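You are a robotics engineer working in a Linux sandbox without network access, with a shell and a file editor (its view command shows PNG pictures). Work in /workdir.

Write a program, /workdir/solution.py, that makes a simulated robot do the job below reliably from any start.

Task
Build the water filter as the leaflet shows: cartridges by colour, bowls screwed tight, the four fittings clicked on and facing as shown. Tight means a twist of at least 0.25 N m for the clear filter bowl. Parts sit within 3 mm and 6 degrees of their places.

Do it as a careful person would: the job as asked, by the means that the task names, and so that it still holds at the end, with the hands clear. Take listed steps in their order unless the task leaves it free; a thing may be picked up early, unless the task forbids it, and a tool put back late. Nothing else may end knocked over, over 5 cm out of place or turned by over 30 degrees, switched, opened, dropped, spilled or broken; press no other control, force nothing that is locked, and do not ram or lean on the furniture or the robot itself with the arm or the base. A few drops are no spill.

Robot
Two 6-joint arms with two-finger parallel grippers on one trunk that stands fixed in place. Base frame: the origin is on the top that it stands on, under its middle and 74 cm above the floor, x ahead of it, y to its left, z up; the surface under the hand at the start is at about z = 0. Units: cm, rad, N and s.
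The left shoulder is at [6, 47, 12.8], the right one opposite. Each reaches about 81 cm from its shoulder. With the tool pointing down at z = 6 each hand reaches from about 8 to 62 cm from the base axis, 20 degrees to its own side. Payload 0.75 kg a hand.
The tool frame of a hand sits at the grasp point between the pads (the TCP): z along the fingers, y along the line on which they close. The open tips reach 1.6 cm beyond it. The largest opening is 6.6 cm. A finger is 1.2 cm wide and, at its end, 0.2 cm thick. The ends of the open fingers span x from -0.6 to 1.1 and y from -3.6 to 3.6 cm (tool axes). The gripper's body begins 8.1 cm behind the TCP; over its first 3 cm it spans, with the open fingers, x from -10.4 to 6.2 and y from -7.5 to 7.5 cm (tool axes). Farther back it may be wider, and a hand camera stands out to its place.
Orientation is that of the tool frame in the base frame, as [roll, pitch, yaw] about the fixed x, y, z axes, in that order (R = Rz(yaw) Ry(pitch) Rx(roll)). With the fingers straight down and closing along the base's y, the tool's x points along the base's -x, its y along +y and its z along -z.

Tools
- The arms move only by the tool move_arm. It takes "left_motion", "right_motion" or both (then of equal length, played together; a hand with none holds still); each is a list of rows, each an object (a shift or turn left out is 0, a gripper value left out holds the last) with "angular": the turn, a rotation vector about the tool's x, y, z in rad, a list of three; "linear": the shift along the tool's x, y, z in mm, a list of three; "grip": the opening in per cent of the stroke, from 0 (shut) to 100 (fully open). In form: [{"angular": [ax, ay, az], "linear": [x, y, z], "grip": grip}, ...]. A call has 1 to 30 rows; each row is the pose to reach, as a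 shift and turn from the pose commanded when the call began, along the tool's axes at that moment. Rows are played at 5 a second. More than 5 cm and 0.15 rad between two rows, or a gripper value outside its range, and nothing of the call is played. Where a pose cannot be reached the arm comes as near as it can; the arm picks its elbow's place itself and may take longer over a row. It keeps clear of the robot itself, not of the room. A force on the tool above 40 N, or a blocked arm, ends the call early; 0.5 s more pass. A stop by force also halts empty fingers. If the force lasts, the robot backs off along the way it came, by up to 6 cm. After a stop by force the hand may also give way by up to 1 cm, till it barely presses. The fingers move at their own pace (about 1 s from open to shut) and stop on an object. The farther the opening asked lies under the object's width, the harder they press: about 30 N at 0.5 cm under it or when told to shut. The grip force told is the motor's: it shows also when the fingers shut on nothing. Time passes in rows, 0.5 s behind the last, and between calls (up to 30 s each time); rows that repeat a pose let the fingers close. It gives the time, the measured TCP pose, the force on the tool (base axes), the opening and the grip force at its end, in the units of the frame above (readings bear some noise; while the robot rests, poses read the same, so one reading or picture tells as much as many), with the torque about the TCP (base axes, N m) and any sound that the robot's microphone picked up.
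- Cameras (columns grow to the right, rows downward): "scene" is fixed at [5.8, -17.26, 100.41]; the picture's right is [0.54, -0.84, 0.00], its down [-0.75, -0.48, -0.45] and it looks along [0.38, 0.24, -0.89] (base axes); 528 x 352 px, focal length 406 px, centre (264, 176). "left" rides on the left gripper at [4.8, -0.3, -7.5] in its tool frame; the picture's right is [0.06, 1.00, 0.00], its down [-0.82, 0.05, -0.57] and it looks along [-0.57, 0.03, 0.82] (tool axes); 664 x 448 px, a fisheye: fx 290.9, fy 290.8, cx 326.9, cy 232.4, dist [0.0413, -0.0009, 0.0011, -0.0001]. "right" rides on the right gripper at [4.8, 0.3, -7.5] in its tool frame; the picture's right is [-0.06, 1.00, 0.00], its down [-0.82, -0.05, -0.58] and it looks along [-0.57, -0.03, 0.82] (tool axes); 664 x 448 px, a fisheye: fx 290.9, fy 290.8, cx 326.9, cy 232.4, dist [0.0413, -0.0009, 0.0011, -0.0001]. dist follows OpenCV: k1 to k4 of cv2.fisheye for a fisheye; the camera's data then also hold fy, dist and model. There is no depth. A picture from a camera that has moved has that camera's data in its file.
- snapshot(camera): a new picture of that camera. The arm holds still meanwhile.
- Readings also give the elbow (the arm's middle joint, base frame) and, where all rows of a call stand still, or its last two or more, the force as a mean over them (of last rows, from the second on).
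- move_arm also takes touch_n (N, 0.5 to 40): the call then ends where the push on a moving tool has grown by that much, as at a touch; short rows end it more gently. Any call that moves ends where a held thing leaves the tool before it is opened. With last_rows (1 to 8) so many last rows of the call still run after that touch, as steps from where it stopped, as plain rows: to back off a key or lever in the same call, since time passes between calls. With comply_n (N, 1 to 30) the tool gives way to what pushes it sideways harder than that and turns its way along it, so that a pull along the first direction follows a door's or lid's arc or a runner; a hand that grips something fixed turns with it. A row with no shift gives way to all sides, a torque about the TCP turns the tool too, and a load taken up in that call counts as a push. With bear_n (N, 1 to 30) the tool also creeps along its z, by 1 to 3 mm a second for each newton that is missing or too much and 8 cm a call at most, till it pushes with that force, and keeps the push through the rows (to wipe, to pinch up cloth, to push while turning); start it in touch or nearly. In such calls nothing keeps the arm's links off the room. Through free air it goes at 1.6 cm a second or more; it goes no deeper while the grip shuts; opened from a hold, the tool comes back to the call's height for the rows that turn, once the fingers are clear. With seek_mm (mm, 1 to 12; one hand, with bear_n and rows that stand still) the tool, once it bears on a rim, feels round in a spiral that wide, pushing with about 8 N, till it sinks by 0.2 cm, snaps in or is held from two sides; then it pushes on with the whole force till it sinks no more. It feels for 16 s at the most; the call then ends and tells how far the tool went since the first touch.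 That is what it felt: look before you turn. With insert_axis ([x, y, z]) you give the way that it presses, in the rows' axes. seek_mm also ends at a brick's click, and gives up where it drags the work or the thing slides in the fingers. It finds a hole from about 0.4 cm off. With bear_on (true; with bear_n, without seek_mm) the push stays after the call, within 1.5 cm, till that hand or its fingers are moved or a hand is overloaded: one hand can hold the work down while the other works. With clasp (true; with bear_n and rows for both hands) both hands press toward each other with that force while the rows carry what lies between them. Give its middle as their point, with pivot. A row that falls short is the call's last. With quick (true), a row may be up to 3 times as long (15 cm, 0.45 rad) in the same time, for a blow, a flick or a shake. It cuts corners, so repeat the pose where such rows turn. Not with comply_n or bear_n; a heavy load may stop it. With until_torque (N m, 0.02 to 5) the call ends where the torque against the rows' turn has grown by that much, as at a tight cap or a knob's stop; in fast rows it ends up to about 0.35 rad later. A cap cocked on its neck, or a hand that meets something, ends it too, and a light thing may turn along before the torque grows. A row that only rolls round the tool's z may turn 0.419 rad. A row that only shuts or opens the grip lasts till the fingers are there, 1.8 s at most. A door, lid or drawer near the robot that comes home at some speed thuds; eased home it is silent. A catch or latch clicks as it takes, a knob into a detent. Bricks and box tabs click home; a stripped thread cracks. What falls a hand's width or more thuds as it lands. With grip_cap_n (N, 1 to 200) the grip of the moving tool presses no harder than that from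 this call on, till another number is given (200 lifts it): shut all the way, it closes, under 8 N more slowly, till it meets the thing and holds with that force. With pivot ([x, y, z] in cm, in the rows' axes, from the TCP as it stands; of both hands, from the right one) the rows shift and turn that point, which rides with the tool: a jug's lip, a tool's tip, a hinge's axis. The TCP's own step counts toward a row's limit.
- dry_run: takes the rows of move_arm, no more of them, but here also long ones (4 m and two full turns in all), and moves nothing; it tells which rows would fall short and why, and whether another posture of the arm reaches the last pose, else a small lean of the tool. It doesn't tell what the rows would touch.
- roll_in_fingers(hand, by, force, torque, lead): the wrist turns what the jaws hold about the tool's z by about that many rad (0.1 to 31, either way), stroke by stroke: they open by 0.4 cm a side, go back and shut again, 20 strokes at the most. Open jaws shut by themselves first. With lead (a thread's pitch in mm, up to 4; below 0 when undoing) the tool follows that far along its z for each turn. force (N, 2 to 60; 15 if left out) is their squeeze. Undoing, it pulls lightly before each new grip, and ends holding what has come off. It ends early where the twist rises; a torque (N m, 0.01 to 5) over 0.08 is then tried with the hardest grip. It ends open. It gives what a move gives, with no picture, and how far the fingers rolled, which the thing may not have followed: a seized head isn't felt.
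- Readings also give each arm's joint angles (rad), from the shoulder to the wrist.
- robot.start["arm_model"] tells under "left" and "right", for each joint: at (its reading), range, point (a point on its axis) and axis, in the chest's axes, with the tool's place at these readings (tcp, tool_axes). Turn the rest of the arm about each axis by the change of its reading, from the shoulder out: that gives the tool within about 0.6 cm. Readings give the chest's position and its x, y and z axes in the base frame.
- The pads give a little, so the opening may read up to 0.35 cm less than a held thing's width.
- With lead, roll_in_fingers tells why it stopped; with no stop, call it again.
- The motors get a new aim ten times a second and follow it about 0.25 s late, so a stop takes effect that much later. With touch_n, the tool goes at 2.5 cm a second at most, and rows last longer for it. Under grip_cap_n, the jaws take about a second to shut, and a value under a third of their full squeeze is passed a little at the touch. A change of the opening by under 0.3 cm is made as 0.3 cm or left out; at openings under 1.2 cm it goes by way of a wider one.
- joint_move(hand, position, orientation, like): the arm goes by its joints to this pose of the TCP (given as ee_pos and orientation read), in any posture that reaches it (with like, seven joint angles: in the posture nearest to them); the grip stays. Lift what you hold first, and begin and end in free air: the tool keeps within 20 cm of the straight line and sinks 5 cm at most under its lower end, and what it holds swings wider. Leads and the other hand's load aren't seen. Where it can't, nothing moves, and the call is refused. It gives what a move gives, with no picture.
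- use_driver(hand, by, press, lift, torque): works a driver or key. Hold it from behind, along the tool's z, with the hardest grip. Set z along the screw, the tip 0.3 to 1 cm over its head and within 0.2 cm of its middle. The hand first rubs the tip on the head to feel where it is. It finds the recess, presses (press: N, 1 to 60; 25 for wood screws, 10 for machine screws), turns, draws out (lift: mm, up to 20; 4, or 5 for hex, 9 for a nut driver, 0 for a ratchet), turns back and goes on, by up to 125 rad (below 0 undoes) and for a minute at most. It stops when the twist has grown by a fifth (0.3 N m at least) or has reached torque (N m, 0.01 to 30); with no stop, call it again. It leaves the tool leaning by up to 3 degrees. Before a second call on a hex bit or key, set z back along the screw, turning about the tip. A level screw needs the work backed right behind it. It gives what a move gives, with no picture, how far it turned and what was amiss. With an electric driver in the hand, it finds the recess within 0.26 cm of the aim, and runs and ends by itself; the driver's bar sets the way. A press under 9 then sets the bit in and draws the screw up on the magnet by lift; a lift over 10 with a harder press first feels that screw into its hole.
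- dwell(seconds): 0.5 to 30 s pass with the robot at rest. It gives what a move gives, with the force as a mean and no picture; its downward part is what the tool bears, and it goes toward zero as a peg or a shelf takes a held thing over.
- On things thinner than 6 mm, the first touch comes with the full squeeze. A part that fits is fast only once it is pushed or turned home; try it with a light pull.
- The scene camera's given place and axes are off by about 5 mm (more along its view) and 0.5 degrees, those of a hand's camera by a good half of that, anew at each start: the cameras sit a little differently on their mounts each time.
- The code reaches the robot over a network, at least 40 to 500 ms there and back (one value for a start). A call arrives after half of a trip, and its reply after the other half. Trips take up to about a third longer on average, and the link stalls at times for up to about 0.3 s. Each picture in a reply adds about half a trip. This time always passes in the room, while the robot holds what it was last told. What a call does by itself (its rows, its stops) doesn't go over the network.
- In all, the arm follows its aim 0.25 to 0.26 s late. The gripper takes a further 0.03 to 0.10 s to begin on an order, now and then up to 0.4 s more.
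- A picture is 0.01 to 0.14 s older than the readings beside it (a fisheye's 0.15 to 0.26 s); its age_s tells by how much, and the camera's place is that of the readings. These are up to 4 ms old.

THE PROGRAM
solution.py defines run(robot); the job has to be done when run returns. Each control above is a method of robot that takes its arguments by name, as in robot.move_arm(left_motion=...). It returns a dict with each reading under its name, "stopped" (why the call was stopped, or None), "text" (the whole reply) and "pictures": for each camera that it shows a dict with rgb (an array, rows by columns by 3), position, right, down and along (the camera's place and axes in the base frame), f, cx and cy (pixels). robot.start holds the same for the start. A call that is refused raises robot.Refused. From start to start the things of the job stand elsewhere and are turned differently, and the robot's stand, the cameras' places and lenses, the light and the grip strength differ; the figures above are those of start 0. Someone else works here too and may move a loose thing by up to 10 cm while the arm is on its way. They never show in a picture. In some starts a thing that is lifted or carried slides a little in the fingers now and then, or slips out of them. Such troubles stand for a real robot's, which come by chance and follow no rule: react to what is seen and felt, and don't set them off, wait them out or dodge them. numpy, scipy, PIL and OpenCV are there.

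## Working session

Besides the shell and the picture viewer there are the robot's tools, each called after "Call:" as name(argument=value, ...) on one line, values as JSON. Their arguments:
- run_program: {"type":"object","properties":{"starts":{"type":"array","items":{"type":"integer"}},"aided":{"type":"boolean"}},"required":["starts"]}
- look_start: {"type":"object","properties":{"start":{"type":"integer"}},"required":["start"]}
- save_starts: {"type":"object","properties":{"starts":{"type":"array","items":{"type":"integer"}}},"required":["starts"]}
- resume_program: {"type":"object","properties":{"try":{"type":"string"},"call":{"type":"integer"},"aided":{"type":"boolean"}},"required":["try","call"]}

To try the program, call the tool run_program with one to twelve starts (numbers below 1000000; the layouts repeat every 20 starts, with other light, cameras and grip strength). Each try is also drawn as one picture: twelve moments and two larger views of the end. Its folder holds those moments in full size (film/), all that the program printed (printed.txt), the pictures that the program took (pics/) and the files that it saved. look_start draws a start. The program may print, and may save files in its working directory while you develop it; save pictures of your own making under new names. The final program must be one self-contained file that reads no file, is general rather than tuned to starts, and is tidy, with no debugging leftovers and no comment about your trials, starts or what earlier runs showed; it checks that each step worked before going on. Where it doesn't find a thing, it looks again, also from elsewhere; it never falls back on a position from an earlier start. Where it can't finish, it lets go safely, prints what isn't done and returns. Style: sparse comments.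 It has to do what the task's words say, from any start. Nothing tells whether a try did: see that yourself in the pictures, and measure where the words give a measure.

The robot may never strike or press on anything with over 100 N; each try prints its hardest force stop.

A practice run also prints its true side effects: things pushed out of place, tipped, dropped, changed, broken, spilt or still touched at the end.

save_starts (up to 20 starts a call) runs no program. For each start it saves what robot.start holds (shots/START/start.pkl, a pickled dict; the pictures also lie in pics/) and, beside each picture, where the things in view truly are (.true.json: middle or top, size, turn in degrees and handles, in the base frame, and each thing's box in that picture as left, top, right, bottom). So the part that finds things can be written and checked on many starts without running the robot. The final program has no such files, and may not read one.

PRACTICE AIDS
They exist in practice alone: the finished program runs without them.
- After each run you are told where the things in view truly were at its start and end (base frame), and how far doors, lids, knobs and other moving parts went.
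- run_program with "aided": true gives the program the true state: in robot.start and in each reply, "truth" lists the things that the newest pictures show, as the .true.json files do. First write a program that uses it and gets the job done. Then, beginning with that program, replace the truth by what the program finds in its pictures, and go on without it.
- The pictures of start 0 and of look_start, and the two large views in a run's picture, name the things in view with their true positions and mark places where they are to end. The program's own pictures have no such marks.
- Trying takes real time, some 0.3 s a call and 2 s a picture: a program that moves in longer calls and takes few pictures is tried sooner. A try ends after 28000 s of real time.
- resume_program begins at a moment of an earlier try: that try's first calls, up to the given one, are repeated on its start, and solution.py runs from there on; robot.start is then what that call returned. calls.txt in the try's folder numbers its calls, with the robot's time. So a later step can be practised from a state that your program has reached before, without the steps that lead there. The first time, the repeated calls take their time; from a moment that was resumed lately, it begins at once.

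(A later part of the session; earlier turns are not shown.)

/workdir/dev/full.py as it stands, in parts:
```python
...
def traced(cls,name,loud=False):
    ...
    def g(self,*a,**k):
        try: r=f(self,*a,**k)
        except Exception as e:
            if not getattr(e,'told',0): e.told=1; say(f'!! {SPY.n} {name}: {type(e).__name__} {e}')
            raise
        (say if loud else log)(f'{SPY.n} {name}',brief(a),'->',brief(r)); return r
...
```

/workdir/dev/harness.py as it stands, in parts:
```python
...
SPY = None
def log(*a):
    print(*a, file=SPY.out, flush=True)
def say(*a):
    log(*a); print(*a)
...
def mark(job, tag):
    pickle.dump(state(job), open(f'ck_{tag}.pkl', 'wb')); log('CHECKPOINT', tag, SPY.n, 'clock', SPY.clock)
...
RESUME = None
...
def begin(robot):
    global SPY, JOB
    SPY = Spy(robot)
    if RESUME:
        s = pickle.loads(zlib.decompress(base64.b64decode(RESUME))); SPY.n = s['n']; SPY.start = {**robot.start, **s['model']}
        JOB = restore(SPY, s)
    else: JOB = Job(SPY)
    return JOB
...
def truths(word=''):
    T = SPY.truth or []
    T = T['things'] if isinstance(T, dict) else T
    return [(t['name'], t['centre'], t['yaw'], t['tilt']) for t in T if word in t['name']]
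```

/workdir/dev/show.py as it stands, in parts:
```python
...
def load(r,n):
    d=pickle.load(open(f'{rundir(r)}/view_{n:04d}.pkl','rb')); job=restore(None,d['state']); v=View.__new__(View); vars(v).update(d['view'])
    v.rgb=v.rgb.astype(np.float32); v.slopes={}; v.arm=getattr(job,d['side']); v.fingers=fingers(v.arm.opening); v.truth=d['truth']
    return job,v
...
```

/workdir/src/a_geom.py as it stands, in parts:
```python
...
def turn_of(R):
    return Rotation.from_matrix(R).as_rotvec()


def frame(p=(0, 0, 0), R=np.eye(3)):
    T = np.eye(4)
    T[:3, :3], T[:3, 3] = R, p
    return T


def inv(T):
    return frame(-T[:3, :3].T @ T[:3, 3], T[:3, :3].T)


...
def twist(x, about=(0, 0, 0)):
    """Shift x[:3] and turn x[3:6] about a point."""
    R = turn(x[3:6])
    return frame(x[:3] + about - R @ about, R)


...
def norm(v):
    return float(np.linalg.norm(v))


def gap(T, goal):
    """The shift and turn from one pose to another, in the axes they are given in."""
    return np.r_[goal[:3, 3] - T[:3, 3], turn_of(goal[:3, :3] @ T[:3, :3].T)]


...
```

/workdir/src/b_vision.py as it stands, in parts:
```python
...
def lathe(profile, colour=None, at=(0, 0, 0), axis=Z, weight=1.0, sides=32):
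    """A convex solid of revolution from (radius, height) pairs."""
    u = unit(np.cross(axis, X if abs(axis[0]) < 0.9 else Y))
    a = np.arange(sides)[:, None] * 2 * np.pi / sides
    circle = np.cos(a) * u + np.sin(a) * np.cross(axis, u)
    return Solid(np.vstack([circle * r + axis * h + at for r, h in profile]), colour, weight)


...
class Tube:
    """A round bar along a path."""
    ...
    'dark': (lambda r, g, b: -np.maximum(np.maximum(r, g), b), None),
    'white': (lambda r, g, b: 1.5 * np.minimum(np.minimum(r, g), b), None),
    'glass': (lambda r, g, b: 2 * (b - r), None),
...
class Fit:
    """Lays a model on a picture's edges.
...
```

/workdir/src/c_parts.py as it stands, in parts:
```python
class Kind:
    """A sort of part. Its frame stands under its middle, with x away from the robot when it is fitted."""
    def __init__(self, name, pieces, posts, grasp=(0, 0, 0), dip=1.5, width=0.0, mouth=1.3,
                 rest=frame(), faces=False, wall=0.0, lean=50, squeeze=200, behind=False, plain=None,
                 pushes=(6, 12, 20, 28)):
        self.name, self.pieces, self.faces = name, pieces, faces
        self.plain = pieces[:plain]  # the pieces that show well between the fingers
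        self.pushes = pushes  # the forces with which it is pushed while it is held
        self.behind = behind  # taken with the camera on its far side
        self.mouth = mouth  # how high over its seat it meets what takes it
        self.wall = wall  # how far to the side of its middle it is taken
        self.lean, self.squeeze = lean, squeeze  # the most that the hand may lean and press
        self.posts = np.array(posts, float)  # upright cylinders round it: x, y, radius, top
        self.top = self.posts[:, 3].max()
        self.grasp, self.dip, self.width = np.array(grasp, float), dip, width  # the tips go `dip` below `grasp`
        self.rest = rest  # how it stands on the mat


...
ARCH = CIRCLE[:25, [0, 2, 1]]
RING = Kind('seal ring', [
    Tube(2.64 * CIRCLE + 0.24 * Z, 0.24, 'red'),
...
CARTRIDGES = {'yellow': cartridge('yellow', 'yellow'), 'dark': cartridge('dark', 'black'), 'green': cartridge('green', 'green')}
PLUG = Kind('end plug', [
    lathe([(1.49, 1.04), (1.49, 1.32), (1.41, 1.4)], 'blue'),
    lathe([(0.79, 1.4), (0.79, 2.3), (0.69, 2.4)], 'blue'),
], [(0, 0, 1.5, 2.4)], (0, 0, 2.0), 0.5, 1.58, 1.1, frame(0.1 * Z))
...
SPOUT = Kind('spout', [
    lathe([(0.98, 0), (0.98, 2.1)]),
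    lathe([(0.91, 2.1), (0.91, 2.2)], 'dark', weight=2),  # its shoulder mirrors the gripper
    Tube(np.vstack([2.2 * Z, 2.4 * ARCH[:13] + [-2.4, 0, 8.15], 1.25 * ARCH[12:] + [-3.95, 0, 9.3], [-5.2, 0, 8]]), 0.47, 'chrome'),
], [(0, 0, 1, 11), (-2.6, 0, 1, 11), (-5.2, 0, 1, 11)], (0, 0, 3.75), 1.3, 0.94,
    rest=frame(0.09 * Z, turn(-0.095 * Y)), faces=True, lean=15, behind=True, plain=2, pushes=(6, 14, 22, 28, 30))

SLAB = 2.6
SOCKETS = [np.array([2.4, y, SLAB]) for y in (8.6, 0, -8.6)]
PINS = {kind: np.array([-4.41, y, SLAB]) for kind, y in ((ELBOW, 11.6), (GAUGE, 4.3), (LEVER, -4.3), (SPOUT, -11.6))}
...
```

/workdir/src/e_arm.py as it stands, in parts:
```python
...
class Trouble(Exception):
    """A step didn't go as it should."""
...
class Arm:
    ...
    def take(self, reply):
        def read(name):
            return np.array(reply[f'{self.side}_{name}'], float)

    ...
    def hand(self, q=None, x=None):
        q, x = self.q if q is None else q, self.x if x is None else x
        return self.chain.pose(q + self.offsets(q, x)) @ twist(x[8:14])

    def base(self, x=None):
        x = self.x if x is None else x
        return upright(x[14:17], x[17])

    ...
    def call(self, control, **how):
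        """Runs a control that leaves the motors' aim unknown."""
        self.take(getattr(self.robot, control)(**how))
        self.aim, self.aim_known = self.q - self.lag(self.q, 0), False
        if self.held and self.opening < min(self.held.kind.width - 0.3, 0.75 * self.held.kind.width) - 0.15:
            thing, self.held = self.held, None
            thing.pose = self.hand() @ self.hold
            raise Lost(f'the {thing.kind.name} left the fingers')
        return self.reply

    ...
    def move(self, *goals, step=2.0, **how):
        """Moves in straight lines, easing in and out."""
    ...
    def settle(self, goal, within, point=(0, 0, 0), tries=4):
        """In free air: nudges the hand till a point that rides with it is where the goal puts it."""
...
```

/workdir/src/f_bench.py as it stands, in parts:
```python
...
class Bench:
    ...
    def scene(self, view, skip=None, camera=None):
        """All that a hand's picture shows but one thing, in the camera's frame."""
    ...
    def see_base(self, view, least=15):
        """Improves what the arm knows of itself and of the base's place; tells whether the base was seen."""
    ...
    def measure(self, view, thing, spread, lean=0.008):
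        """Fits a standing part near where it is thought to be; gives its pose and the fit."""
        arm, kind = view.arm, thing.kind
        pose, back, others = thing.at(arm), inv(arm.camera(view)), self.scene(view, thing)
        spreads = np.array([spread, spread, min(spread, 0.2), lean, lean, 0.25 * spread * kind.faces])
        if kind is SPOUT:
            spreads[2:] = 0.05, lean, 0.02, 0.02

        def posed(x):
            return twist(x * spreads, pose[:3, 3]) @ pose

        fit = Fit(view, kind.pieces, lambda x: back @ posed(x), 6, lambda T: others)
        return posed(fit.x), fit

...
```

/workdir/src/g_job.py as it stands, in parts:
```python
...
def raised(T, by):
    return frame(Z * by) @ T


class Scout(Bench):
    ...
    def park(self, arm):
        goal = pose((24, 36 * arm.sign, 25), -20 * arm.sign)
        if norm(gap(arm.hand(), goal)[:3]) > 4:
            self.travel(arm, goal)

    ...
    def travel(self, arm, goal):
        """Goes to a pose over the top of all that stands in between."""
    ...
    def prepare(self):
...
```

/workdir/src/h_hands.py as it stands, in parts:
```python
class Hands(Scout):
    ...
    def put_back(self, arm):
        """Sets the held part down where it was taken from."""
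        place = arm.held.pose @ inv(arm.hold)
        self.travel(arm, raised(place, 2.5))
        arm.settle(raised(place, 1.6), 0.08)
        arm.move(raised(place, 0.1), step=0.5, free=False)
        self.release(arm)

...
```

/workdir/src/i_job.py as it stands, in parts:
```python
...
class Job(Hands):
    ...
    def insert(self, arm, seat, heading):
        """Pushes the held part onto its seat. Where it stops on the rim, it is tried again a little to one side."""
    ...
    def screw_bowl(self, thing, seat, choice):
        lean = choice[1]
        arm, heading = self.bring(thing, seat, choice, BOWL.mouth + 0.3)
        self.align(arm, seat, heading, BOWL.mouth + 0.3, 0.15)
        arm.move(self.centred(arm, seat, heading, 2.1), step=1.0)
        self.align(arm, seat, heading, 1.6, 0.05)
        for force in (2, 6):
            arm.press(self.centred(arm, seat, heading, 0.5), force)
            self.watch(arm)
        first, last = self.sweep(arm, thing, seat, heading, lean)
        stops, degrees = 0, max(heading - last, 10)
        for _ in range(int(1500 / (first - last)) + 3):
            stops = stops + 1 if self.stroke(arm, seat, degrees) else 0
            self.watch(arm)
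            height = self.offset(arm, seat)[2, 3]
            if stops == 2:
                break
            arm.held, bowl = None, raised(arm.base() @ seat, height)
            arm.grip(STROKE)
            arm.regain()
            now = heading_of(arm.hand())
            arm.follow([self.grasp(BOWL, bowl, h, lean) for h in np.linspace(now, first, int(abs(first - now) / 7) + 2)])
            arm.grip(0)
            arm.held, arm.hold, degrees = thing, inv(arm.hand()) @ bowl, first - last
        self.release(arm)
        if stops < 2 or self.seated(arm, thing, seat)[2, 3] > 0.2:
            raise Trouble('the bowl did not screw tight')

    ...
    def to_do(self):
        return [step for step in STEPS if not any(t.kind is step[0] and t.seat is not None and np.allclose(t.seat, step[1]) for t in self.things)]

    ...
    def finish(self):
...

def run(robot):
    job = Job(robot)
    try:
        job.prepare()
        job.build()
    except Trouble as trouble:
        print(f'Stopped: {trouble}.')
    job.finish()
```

```bash
cd /workdir && grep -v "fit .* base" runs/026_start0/log.txt | cut -c1-200 | head -90; python3 dev/show.py 26 -s 0.6 -c 4
```

```text
CHECKPOINT 0778 778 clock 0
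===== spout [ -4.41 -11.6    2.6 ]
778 plan (spout[ 31.55 -24.43   1.09] [ -4.41 -11.6    2.6 ] 2.10 100) -> (right 5 1.06 1.06)
  # 779 [1.9s 1568] move_arm 7  [36.24, -6.5, 17.63] F [-4.0, -6.6, -4.2] T [0.22, -0.1, 0.05] o 2.69 0.0  
  # 780 [4.7s 1575] move_arm 30  [33.17, -17.31, 17.66] F [7.9, 9.7, 3.0] T [0.0, 0.09, -0.01] o 2.69 0.1  
  # 781 [3.6s 1580] move_arm 20  [31.05, -23.62, 14.92] F [1.5, 0.5, -1.9] T [0.05, -0.08, -0.02] o 2.69 0.1  
781 travel (right [ 30.86 -24.44  14.62]) -> None
  # 782 [1.0s 1580] snapshot right 1
      fit 782 spout 0.64 96 |x|=1.8 [-0.15  0.06 -0.05  1.38  0.25 -1.06]
  # 783 [1.0s 1582] joint_move 0 {'hand': 'right'} [30.92, -23.69, 14.99] F [5.8, 7.1, 1.6] T [-0.28, 0.17, -0.03] o 2.69 0.1  
  # 784 [0.7s 1583] joint_move 0 {'hand': 'right'} [30.94, -23.69, 14.98] F [0.3, -0.8, -1.6] T [0.16, -0.12, -0.01] o 2.69 0.0  
784 settle ([ 30.76 -24.42  14.62] 0.20) -> True
  # 785 [2.9s 1588] move_arm 18  [30.85, -23.69, 5.9] F [-2.0, -2.2, -2.3] T [0.24, -0.2, 0.05] o 2.69 0.0  
  # 786 [0.9s 1588] snapshot right 2
      fit 786 spout 0.86 134 |x|=1.8 [-0.02  0.13  0.1   1.39  0.1  -1.11]
  # 787 [1.0s 1590] joint_move 0 {'hand': 'right'} [30.97, -23.78, 5.89] F [-6.0, -4.9, 0.5] T [-0.32, 0.13, 0.05] o 2.69 0.1  
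  # 788 [0.7s 1591] joint_move 0 {'hand': 'right'} [30.99, -23.81, 5.89] F [-1.5, -4.6, -2.0] T [0.27, -0.18, 0.03] o 2.69 0.1  
788 settle ([ 30.76 -24.42   5.52] 0.20) -> True
  # 789 [0.7s 1592] joint_move 0 {'hand': 'right'} [31.02, -23.61, 5.49] F [0.8, 1.2, 5.2] T [-0.25, 0.16, 0.01] o 2.69 0.1  
  # 790 [0.7s 1593] joint_move 0 {'hand': 'right'} [31.01, -23.65, 5.45] F [-3.4, -2.8, -2.8] T [0.14, -0.19, 0.07] o 2.69 0.0  
790 settle ([ 30.76 -24.42   5.07] 0.08 [0. 0. 1.]) -> True
  # 791 [5.6s 1595] move_arm 3 {'grip_cap_n': 200} [31.08, -23.7, 5.47] F [0.4, -0.9, 0.7] T [-0.12, 0.1, -0.06] o 0.87 30.3  
  # 792 [5.9s 1598] move_arm 7  [31.06, -23.71, 7.93] F [2.1, 3.1, -1.9] T [-0.03, -0.01, 0.08] o 0.87 30.2  
  # 793 [1.1s 1598] snapshot right 3
      fit 793 spout 0.67 32 |x|=0.4 [ 0.35 -0.05 -0.01  0.01  0.01  0.  ]
793 watch (right) -> None
   held [ 31.48 -24.29   3.59] hold [-0.05 -0.    4.06] tilt 5.1 truth ('filter spout', [29.0, -24.0, 8.9], -94.0, 5)
793 pick (right spout[ 31.43 -24.35   1.09] 1.06 5) -> None
  # 794 [3.5s 1602] move_arm 11  [30.98, -23.66, 20.14] F [3.3, 3.4, 0.6] T [-0.04, 0.1, -0.02] o 0.87 30.1  
  # 795 [4.1s 1606] move_arm 16  [35.7, -13.57, 10.47] F [-0.1, 0.1, -1.3] T [0.03, -0.08, 0.0] o 0.87 29.6  
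795 travel (right [ 35.56 -14.43  10.26]) -> None
  # 796 [1.2s 1606] snapshot right 4
      fit 796 spout 0.70 38 |x|=0.8 [ 0.23 -0.77 -0.01  0.09  0.   -0.01]
796 watch (right) -> None
   held [ 35.9  -14.19   6.09] hold [ 0.   -0.03  4.06] tilt 0.2 truth ('filter spout', [33.8, -14.0, 11.6], -91.0, 0)
796 offset (right [ -4.41 -11.6    2.6 ]) -> [0.03 0.23 2.58]
  # 797 [1.5s 1608] joint_move 0 {'hand': 'right'} [35.64, -13.74, 9.64] F [0.0, 0.8, 4.1] T [-0.25, 0.19, 0.0] o 0.87 29.6  
  # 798 [1.1s 1609] joint_move 0 {'hand': 'right'} [35.62, -13.79, 9.56] F [-1.7, -2.9, -3.3] T [0.23, -0.25, 0.04] o 0.87 29.9  
798 settle ([ 35.5  -14.47   9.35] 0.05 [ 0.   -0.03  4.06]) -> True
  # 799 [1.1s 1609] snapshot right 5
      fit 799 spout 0.67 36 |x|=0.2 [ 0.08  0.21  0.02 -0.03  0.    0.  ]
799 watch (right) -> None
   held [ 35.84 -14.44   5.19] hold [ 0.02 -0.02  4.06] tilt 0.1 truth ('filter spout', [33.7, -14.2, 10.7], -92.0, 1)
799 offset (right [ -4.41 -11.6    2.6 ]) -> [-0.04 -0.    1.68]
799 settle ([ 35.49 -14.47   9.36] 0.05 [ 0.02 -0.02  4.06]) -> True
799 align (right [ -4.41 -11.6    2.6 ] 1.06 1.80 0.05) -> None
  # 800 [7.0s 1612] move_arm 7  [35.67, -13.79, 8.5] F [-1.3, -1.8, -3.5] T [0.22, -0.22, 0.04] o 0.87 29.7  
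800 offset (right [ -4.41 -11.6    2.6 ]) -> [ 0.03 -0.05  0.62]
  # 801 [1.5s 1612] snapshot right 6
      fit 801 spout 0.52 28 |x|=0.2 [-0.05  0.18 -0.   -0.03 -0.    0.  ]
      fit 801 spout 0.52 28 |x|=0.1 [-0.02  0.1  -0.05 -0.02  0.    0.  ]
!! 801 watch: Trouble the spout is not seen in the hand
   held [ 35.9  -14.41   4.15] hold [ 0.02 -0.02  4.06] tilt 0.2 truth ('filter spout', [33.7, -14.2, 9.7], -92.0, 1)
  # 802 [5.2s 1616] move_arm 11  [35.53, -13.84, 20.36] F [0.3, -1.3, -1.7] T [0.11, -0.01, 0.03] o 0.87 30.1  
  # 803 [5.4s 1620] move_arm 18  [30.88, -23.9, 7.81] F [2.5, 3.2, 0.8] T [-0.23, 0.16, 0.03] o 0.87 30.1  
803 travel (right [ 30.68 -24.44   7.59]) -> None
  # 804 [1.4s 1621] joint_move 0 {'hand': 'right'} [30.89, -23.73, 7.09] F [1.2, 1.1, 3.6] T [-0.2, 0.21, -0.03] o 0.87 30.1  
  # 805 [1.4s 1622] joint_move 0 {'hand': 'right'} [30.8, -23.74, 7.0] F [-3.8, -2.8, -4.0] T [0.21, -0.27, 0.06] o 0.87 30.0  
805 settle ([ 30.68 -24.44   6.69] 0.08) -> True
  # 806 [7.9s 1625] move_arm 7  [30.97, -23.73, 5.54] F [-2.8, -3.4, -1.6] T [-0.09, -0.11, -0.02] o 0.87 30.3  
  # 807 [8.4s 1626] move_arm 3 {'grip_cap_n': 200} [30.94, -23.68, 5.55] F [-1.7, -3.1, -0.3] T [-0.02, -0.05, -0.01] o 2.58 0.2  
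  # 808 [5.4s 1631] move_arm 18  [31.03, -23.65, 15.02] F [5.1, 4.4, 3.0] T [-0.18, 0.26, -0.03] o 2.58 0.1  
808 release (right) -> None
808 put_back (right) -> None
808 plan (spout[ 31.52 -24.34   1.2 ] [ -4.41 -11.6    2.6 ] 2.10 100) -> (right 5 1.10 1.10)
  # 809 [1.3s 1633] move_arm 4  [30.97, -23.72, 16.27] F [3.3, 3.4, 2.0] T [-0.29, 0.18, -0.03] o 2.58 0.0  
  # 810 [1.4s 1635] move_arm 5  [30.92, -23.75, 15.26] F [-1.3, -0.1, -1.0] T [0.1, 0.0, -0.03] o 2.58 0.0  
810 travel (right [ 30.84 -24.41  14.72]) -> None
  # 811 [1.2s 1635] snapshot right 7
      fit 811 spout 0.61 92 |x|=1.1 [-0.11 -0.04  0.05  0.65  0.15 -0.89]
  # 812 [1.1s 1637] joint_move 0 {'hand': 'right'} [30.99, -23.74, 15.14] F [0.8, 1.4, 4.6] T [-0.26, 0.22, -0.01] o 2.58 0.0  
  # 813 [0.9s 1638] joint_move 0 {'hand': 'right'} [31.0, -23.76, 15.13] F [-1.7, -2.4, -3.0] T [0.24, -0.18, 0.02] o 2.58 0.1  
813 settle ([ 30.76 -24.45  14.73] 0.20) -> True
  # 814 [2.9s 1642] move_arm 18  [31.09, -23.8, 5.89] F [-1.6, 0.0, -0.7] T [-0.03, -0.04, 0.01] o 2.58 0.0  
  # 815 [1.0s 1642] snapshot right 8
      fit 815 spout 0.93 138 |x|=1.1 [ 0.18  0.02 -0.13  1.02 -0.38 -0.03]
815 settle ([ 30.78 -24.48   5.62] 0.20) -> True
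  # 816 [0.9s 1644] joint_move 0 {'hand': 'right'} [31.01, -23.71, 5.55] F [1.8, 0.7, 5.6] T [-0.21, 0.25, -0.06] o 2.58 0.1  
  # 817 [0.7s 1645] joint_move 0 {'hand': 'right'} [30.93, -23.68, 5.44] F [-1.4, 0.4, -3.2] T [0.18, -0.3, 0.03] o 2.58 0.1  
817 settle ([ 30.78 -24.48   5.17] 0.08 [0. 0. 1.]) -> True
  # 818 [5.8s 1647] move_arm 3 {'grip_cap_n': 200} [31.03, -23.76, 5.47] F [1.1, -0.3, -0.3] T [0.05, 0.0, 0.0] o 0.87 30.2  
  # 819 [5.8s 1650] move_arm 7  [31.01, -23.65, 7.95] F [3.8, 4.8, 0.4] T [-0.27, 0.17, -0.01] o 0.87 29.9  
  # 820 [1.8s 1650] snapshot right 9
      fit 820 spout 0.69 36 |x|=0.2 [ 0.17 -0.05 -0.05  0.01  0.01 -0.  ]
820 watch (right) -> None
   held [ 31.51 -24.18   3.69] hold [ 0.01 -0.    3.99] tilt 5.8 truth ('filter spout', [29.0, -23.9, 8.9], -95.0, 6)
820 pick (right spout[ 31.48 -24.36   1.19] 1.10 5) -> None
  # 821 [3.7s 1653] move_arm 11  [31.08, -23.73, 20.0] F [1.3, -0.1, -2.5] T [0.15, -0.02, 0.04] o 0.87 30.1  
  # 822 [5.3s 1658] move_arm 17  [35.6, -13.59, 10.29] F [2.9, 2.5, -1.3] T [0.02, 0.02, -0.02] o 0.87 29.8  
822 travel (right [ 35.53 -14.45  10.2 ]) -> None
```

```bash
cd /workdir && grep -v "fit .* base" runs/026_start0/log.txt | cut -c1-200 | tail -n +91; python3 dev/show.py 26 793 796 799 801 -s 4 -c 4 --crop 290 225 390 325
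```

```text
  # 823 [1.5s 1658] snapshot right 10
      fit 823 spout 0.66 38 |x|=0.5 [ 0.21 -0.44 -0.01  0.05  0.   -0.01]
823 watch (right) -> None
   held [ 35.84 -14.24   6.02] hold [ 0.06 -0.02  3.99] tilt 0.2 truth ('filter spout', [33.7, -14.0, 11.5], -92.0, 0)
823 offset (right [ -4.41 -11.6    2.6 ]) -> [-0.05  0.2   2.51]
  # 824 [1.6s 1660] joint_move 0 {'hand': 'right'} [35.68, -13.77, 9.6] F [1.6, 2.4, 4.2] T [-0.25, 0.21, -0.06] o 0.87 30.2  
  # 825 [1.2s 1661] joint_move 0 {'hand': 'right'} [35.64, -13.82, 9.48] F [-1.7, -2.2, -3.5] T [0.24, -0.2, 0.01] o 0.87 29.7  
825 settle ([ 35.48 -14.46   9.29] 0.05 [ 0.06 -0.02  3.99]) -> True
  # 826 [1.6s 1661] snapshot right 11
      fit 826 spout 0.60 36 |x|=0.1 [ 0.11  0.03  0.06 -0.01 -0.   -0.  ]
826 watch (right) -> None
   held [ 35.88 -14.46   5.22] hold [ 0.09 -0.02  4.  ] tilt 0.2 truth ('filter spout', [33.7, -14.2, 10.7], -92.0, 1)
826 offset (right [ -4.41 -11.6    2.6 ]) -> [ 0.   -0.03  1.71]
826 settle ([ 35.45 -14.46   9.29] 0.05 [ 0.09 -0.02  4.  ]) -> True
826 align (right [ -4.41 -11.6    2.6 ] 1.10 1.80 0.05) -> None
  # 827 [7.4s 1664] move_arm 7  [35.68, -13.78, 8.38] F [-2.9, -3.8, -4.2] T [0.13, -0.2, 0.01] o 0.87 29.7  
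827 offset (right [ -4.41 -11.6    2.6 ]) -> [ 0.06 -0.07  0.56]
  # 828 [3.0s 1664] snapshot right 12
      fit 828 spout 0.59 32 |x|=0.5 [-0.19  0.5  -0.06 -0.06  0.    0.01]
828 watch (right) -> None
   held [ 35.88 -14.41   4.08] hold [0.04 0.   3.99] tilt 0.3 truth ('filter spout', [33.8, -14.1, 9.5], -92.0, 0)
828 offset (right [ -4.41 -11.6    2.6 ]) -> [-0.01  0.02  0.57]
  # 829 [19.1s 1668] move_arm 13  [35.72, -13.78, 8.0] F [-4.2, -6.5, -8.8] T [0.29, -0.37, 0.06] o 0.87 30.1  heard: snap
829 press ([ 35.51 -14.44   7.49] 6) -> True
  # 830 [2.5s 1668] snapshot right 13
      fit 830 spout 0.56 30 |x|=0.2 [ 0.02 -0.21  0.01  0.02 -0.   -0.  ]
830 watch (right) -> None
   held [ 35.97 -14.42   3.68] hold [ 0.05 -0.01  3.99] tilt 0.4 truth ('filter spout', [33.8, -14.2, 9.2], -92.0, 0)
830 insert (right [ -4.41 -11.6    2.6 ] 1.10) -> None
  # 831 [7.3s 1671] move_arm 3 {'grip_cap_n': 200} [35.63, -13.69, 7.98] F [-0.1, -0.4, -1.6] T [-0.01, 0.05, 0.03] o 2.58 0.1  
  # 832 [3.4s 1675] move_arm 18  [35.53, -13.73, 17.71] F [5.6, 7.0, 3.5] T [-0.26, 0.2, -0.06] o 2.58 0.1  
832 release (right) -> None
  # 833 [1.1s 1675] snapshot right 14
      fit 833 spout 0.61 94 |x|=0.3 [ 0.31  0.13 -0.02  0.02  0.04 -0.  ]
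833 seated (right spout[ 35.96 -14.4    3.52] [ -4.41 -11.6    2.6 ]) -> [ 0.08  0.03 -0.  ]
833 fit (spout [ -4.41 -11.6    2.6 ]) -> None
CHECKPOINT end 833 clock 1675.3
  # 834 [1.5s 1678] move_arm 4  [35.46, -13.87, 18.56] F [-1.8, -1.8, -3.7] T [0.15, -0.16, -0.03] o 2.58 0.0  
  # 835 [4.5s 1685] move_arm 30  [26.9, -30.67, 23.62] F [6.0, 6.1, 2.2] T [0.16, -0.3, 0.05] o 2.58 0.1  
  # 836 [2.1s 1688] move_arm 13  [24.26, -35.54, 25.13] F [0.0, 1.5, 0.6] T [-0.08, 0.06, -0.03] o 2.58 0.0  
836 travel (right [ 24. -36.  25.]) -> None
calls 836 pics 14 real 183
```

View /workdir/v/a.png

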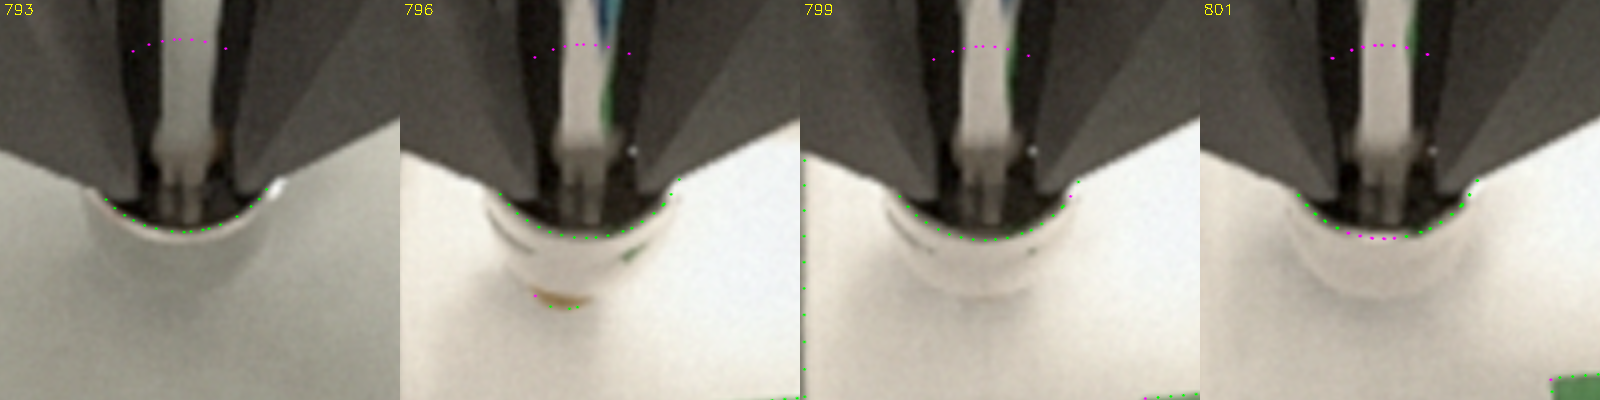

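```bash
cd /workdir && python3 - <<'E'
p='src/c_parts.py'; s=open(p).read()
s=s.replace("lathe([(0.91, 2.1), (0.91, 2.2)], 'dark', weight=2)","lathe([(0.91, 2.1), (0.91, 2.2)], 'mirror', weight=2)")
s=s.replace("behind=True, plain=2, pushes","behind=True, pushes").replace("behind=False, plain=None,\n                 pushes","behind=False,\n                 pushes")
s=s.replace("        self.plain = pieces[:plain]  # the pieces that show well between the fingers\n","        self.plain = pieces  # as it shows between the fingers\n")
s=s.replace("""    Tube(np.vstack([2.2 * Z, 2.4 * ARCH[:13] + [-2.4, 0, 8.15], 1.25 * ARCH[12:] + [-3.95, 0, 9.3], [-5.2, 0, 8]]), 0.47, 'chrome'),""","""    Tube(NECK, 0.47, 'chrome'),""")
s=s.replace("RING = Kind(","NECK = np.vstack([2.2 * Z, 2.4 * ARCH[:13] + [-2.4, 0, 8.15], 1.25 * ARCH[12:] + [-3.95, 0, 9.3], [-5.2, 0, 8]])\nRING = Kind(")
s=s.replace("\nSLAB = 2.6","SPOUT.plain = [*SPOUT.pieces[:2], Tube(NECK, 0.47, None)]\n\nSLAB = 2.6")
open(p,'w').write(s)
p='src/b_vision.py'; s=open(p).read()
s=s.replace("    'white':","    'mirror': (lambda r, g, b: -g, None),\n    'white':")
open(p,'w').write(s)
p='src/f_bench.py'; s=open(p).read()
s=s.replace("spreads[2:] = 0.05, lean, 0.02, 0.02","spreads[2:] = 0.05, 0.03, 0.02, 0.08")
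open(p,'w').write(s)
E
cat > /tmp/t.py <<'E'
import sys; sys.path.insert(0,'/workdir/dev')
from show import *
pose=None
for r,n,sp in ((26,782,.8),(26,786,.25),(26,811,.8),(26,815,.25),(24,782,.8),(24,786,.25),(26,833,.25)):
    job,v=load(r,n); job.see_base(v); t=[t for t in job.things if t.kind is SPOUT][0]
    if n in(786,815): t.pose=pose
    if n==833: t.pose=v.arm.base()@frame(PINS[SPOUT])
    pose,fit=job.measure(v,t,sp); T=v.truth; T=T['things'] if isinstance(T,dict) else T
    print(n,round(fit.share,2),fit.count,pose[:3,3],np.degrees(turn_of(pose[:3,:3])),[(t['centre'],t['yaw'],t['tilt']) for t in T if 'spout' in t['name']])
for n in (793,796,799,801,820,823,826,828,830):
    job,v=load(26,n); job.see_base(v); arm=v.arm; others=job.scene(v,arm.held); spreads=0.25*np.array([1, 0.15, 0.3, 0.01, 0.01, 0.01])
    fit=Fit(v,SPOUT.plain,lambda x: inv(arm.mount)@twist(x*spreads)@arm.hold,6,lambda T:others); print(n,round(fit.share,2),fit.count,fit.x)
E
python3 /tmp/t.py
```

```text
782 0.63 98.0 [ 31.45 -24.34   1.09] [ 1.09 -5.5  -1.15] [([28.9, -24.2, 6.4], -93.0, 7)]
786 0.92 145.0 [ 31.44 -24.34   1.11] [ 1.42 -5.29 -3.01] [([28.9, -24.2, 6.4], -93.0, 7)]
811 0.63 98.0 [ 31.48 -24.31   1.2 ] [ 2.01 -5.35 -3.21] [([28.9, -24.1, 6.4], -95.0, 7)]
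815 0.95 142.0 [ 31.49 -24.36   1.2 ] [ 2.19 -5.73 -5.23] [([28.9, -24.1, 6.4], -95.0, 7)]
782 0.73 114.0 [ 31.42 -24.33   0.99] [ 1.32 -5.16 -3.18] []
786 0.95 153.0 [ 31.42 -24.33   1.04] [ 1.63 -4.97 -3.22] []
833 0.66 99.0 [ 35.97 -14.37   3.52] [ 0.35  0.11 -2.47] [([33.8, -14.2, 9.2], -92.0, 0)]
793 1.0 28.0 [ 0.34 -0.05  0.03  0.01  0.01 -0.  ]
796 1.0 34.0 [ 0.23 -0.88 -0.02  0.1   0.01 -0.01]
799 0.94 32.0 [ 0.07  0.11  0.02 -0.01  0.   -0.  ]
801 0.76 26.0 [-0.06  0.06 -0.02 -0.01  0.    0.  ]
820 1.0 30.0 [ 0.16 -0.04 -0.01  0.01  0.01 -0.  ]
823 1.0 36.0 [ 0.22 -0.58 -0.03  0.06  0.01 -0.01]
826 0.94 34.0 [ 0.1  -0.03  0.05  0.   -0.   -0.  ]
828 0.94 32.0 [-0.17  0.19 -0.03 -0.03 -0.    0.  ]
830 0.82 28.0 [-0.01 -0.41 -0.02  0.04  0.   -0.  ]
```

```bash
cd /workdir && df -h . | tail -1; du -sh runs; ls runs/026_start0/pics | head -8; ls runs/026_start0/pics | wc -l; du -sh runs/023_start0/pics runs/023_start0; ls runs/023_start0/pics | wc -l; grep -c snapshot runs/023_start0/log.txt; ls runs/025_start1 runs/025_start1/pics | head -70 | tr '\n' ' '; head -5 runs/025_start1/calls.txt | cut -c1-200
```

```text
/dev/vda        252G  2.4G   79G   3% /
896M	runs
847_right.json
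847_right.png
851_right.json
851_right.png
855_right.json
855_right.png
862_right.json
862_right.png
30
14M	runs/023_start0/pics
36M	runs/023_start0
70
34
runs/025_start1: calls.txt ck_end.pkl film film.png fits_0007.pkl fits_0009.pkl fits_0011.pkl fits_0013.pkl fits_0015.pkl fits_0018.pkl fits_0020.pkl fits_0022.pkl fits_0024.pkl fits_0027.pkl fits_0029.pkl fits_0031.pkl fits_0033.pkl fits_0036.pkl fits_0038.pkl fits_0040.pkl fits_0042.pkl log.txt pics printed.txt solution.py view_0007.pkl view_0009.pkl view_0011.pkl view_0013.pkl view_0015.pkl view_0018.pkl view_0020.pkl view_0022.pkl view_0024.pkl view_0027.pkl view_0029.pkl view_0031.pkl view_0033.pkl view_0036.pkl view_0038.pkl view_0040.pkl view_0042.pkl  runs/025_start1/pics: 000_left.json 000_left.png 000_right.json 000_right.png 000_scene.json 000_scene.png 007_scene.json 007_scene.png 010_left.json 010_left.png 012_left.json 012_left.png 015_left.json 015_left.png 017_left.json 017_left.png 020_left.json 020_left.png 024_left.json 024_left.png 026_left.json 026_left.png 029_left.json 029_left.png 031_left.json 1 0.9 s joint_move
2 5.3 s move_arm
3 6.2 s joint_move
4 10.9 s move_arm
5 11.1 s snapshot
```

```bash
cd /workdir && python3 - <<'E'
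p='src/c_parts.py'; s=open(p).read()
s=s.replace("'mirror', weight=2)","'mirror', weight=3)")
open(p,'w').write(s)
p='src/e_arm.py'; s=open(p).read()
s=s.replace('''        self.take(getattr(self.robot, control)(**how))
''','''        try:
            self.take(getattr(self.robot, control)(**how))
        except self.robot.Refused as refusal:
            raise Trouble(f'a move was refused ({refusal})')
''')
open(p,'w').write(s)
p='src/h_hands.py'; s=open(p).read()
s=s.replace('''        self.travel(arm, raised(place, 2.5))
        arm.settle(raised(place, 1.6), 0.08)
        arm.move(raised(place, 0.1), step=0.5, free=False)
''','''        if norm(gap(arm.hand(), place)[:3]) > 1.0:
            self.travel(arm, raised(place, 2.5))
            arm.settle(raised(place, 1.6), 0.08)
            arm.move(raised(place, 0.1), step=0.5, free=False)
''')
open(p,'w').write(s)
p='src/i_job.py'; s=open(p).read()
s=s.replace('''            arm.held, bowl = None, raised(arm.base() @ seat, height)
''','''            bowl = thing.pose = raised(arm.base() @ seat, height)
            arm.held = None
''')
open(p,'w').write(s)
p='dev/full.py'; s=open(p).read()
a=s.index("def run(robot)")
s=s[:a]+'''def run(robot):
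    job=begin(robot); t0=time.time()
    try:
        if not RESUME: job.prepare()
        bad=[]
        for kind,seat,place in job.to_do():
            if kind is PLUG and any(k in CARTRIDGES.values() and abs(y-seat[1,3])<1 for k,y in bad): continue
            try: job.fit(kind,seat)
            except Trouble as e:
                say('SKIP',SPY.n,kind.name,place,e); bad.append((kind,seat[1,3]))
                for arm in job.arms:
                    if arm.held: job.put_back(arm)
                for arm in job.arms: job.park(arm)
                SPY.snapshot(camera='scene'); log('TRUTH',truths())
    except Trouble as e: say('Stopped:',e)
    except Exception: say(traceback.format_exc()[-900:])
    mark(job,'end'); job.finish(); SPY.snapshot(camera='scene'); log('TRUTH',truths()); say('calls',SPY.n,'pics',SPY.snaps,'real',round(time.time()-t0))
'''
s=s.replace("say(f'!! {SPY.n} {name}: {type(e).__name__} {e}')","log(f'!! {SPY.n} {name}: {type(e).__name__} {e}')")
open(p,'w').write(s)
E
python3 dev/build.py dev/harness.py dev/xl.py dev/full.py; rm -f runs/00[2-9]_*/view_* runs/01[0-2]_*/view_*
```

```text
(no output)
```

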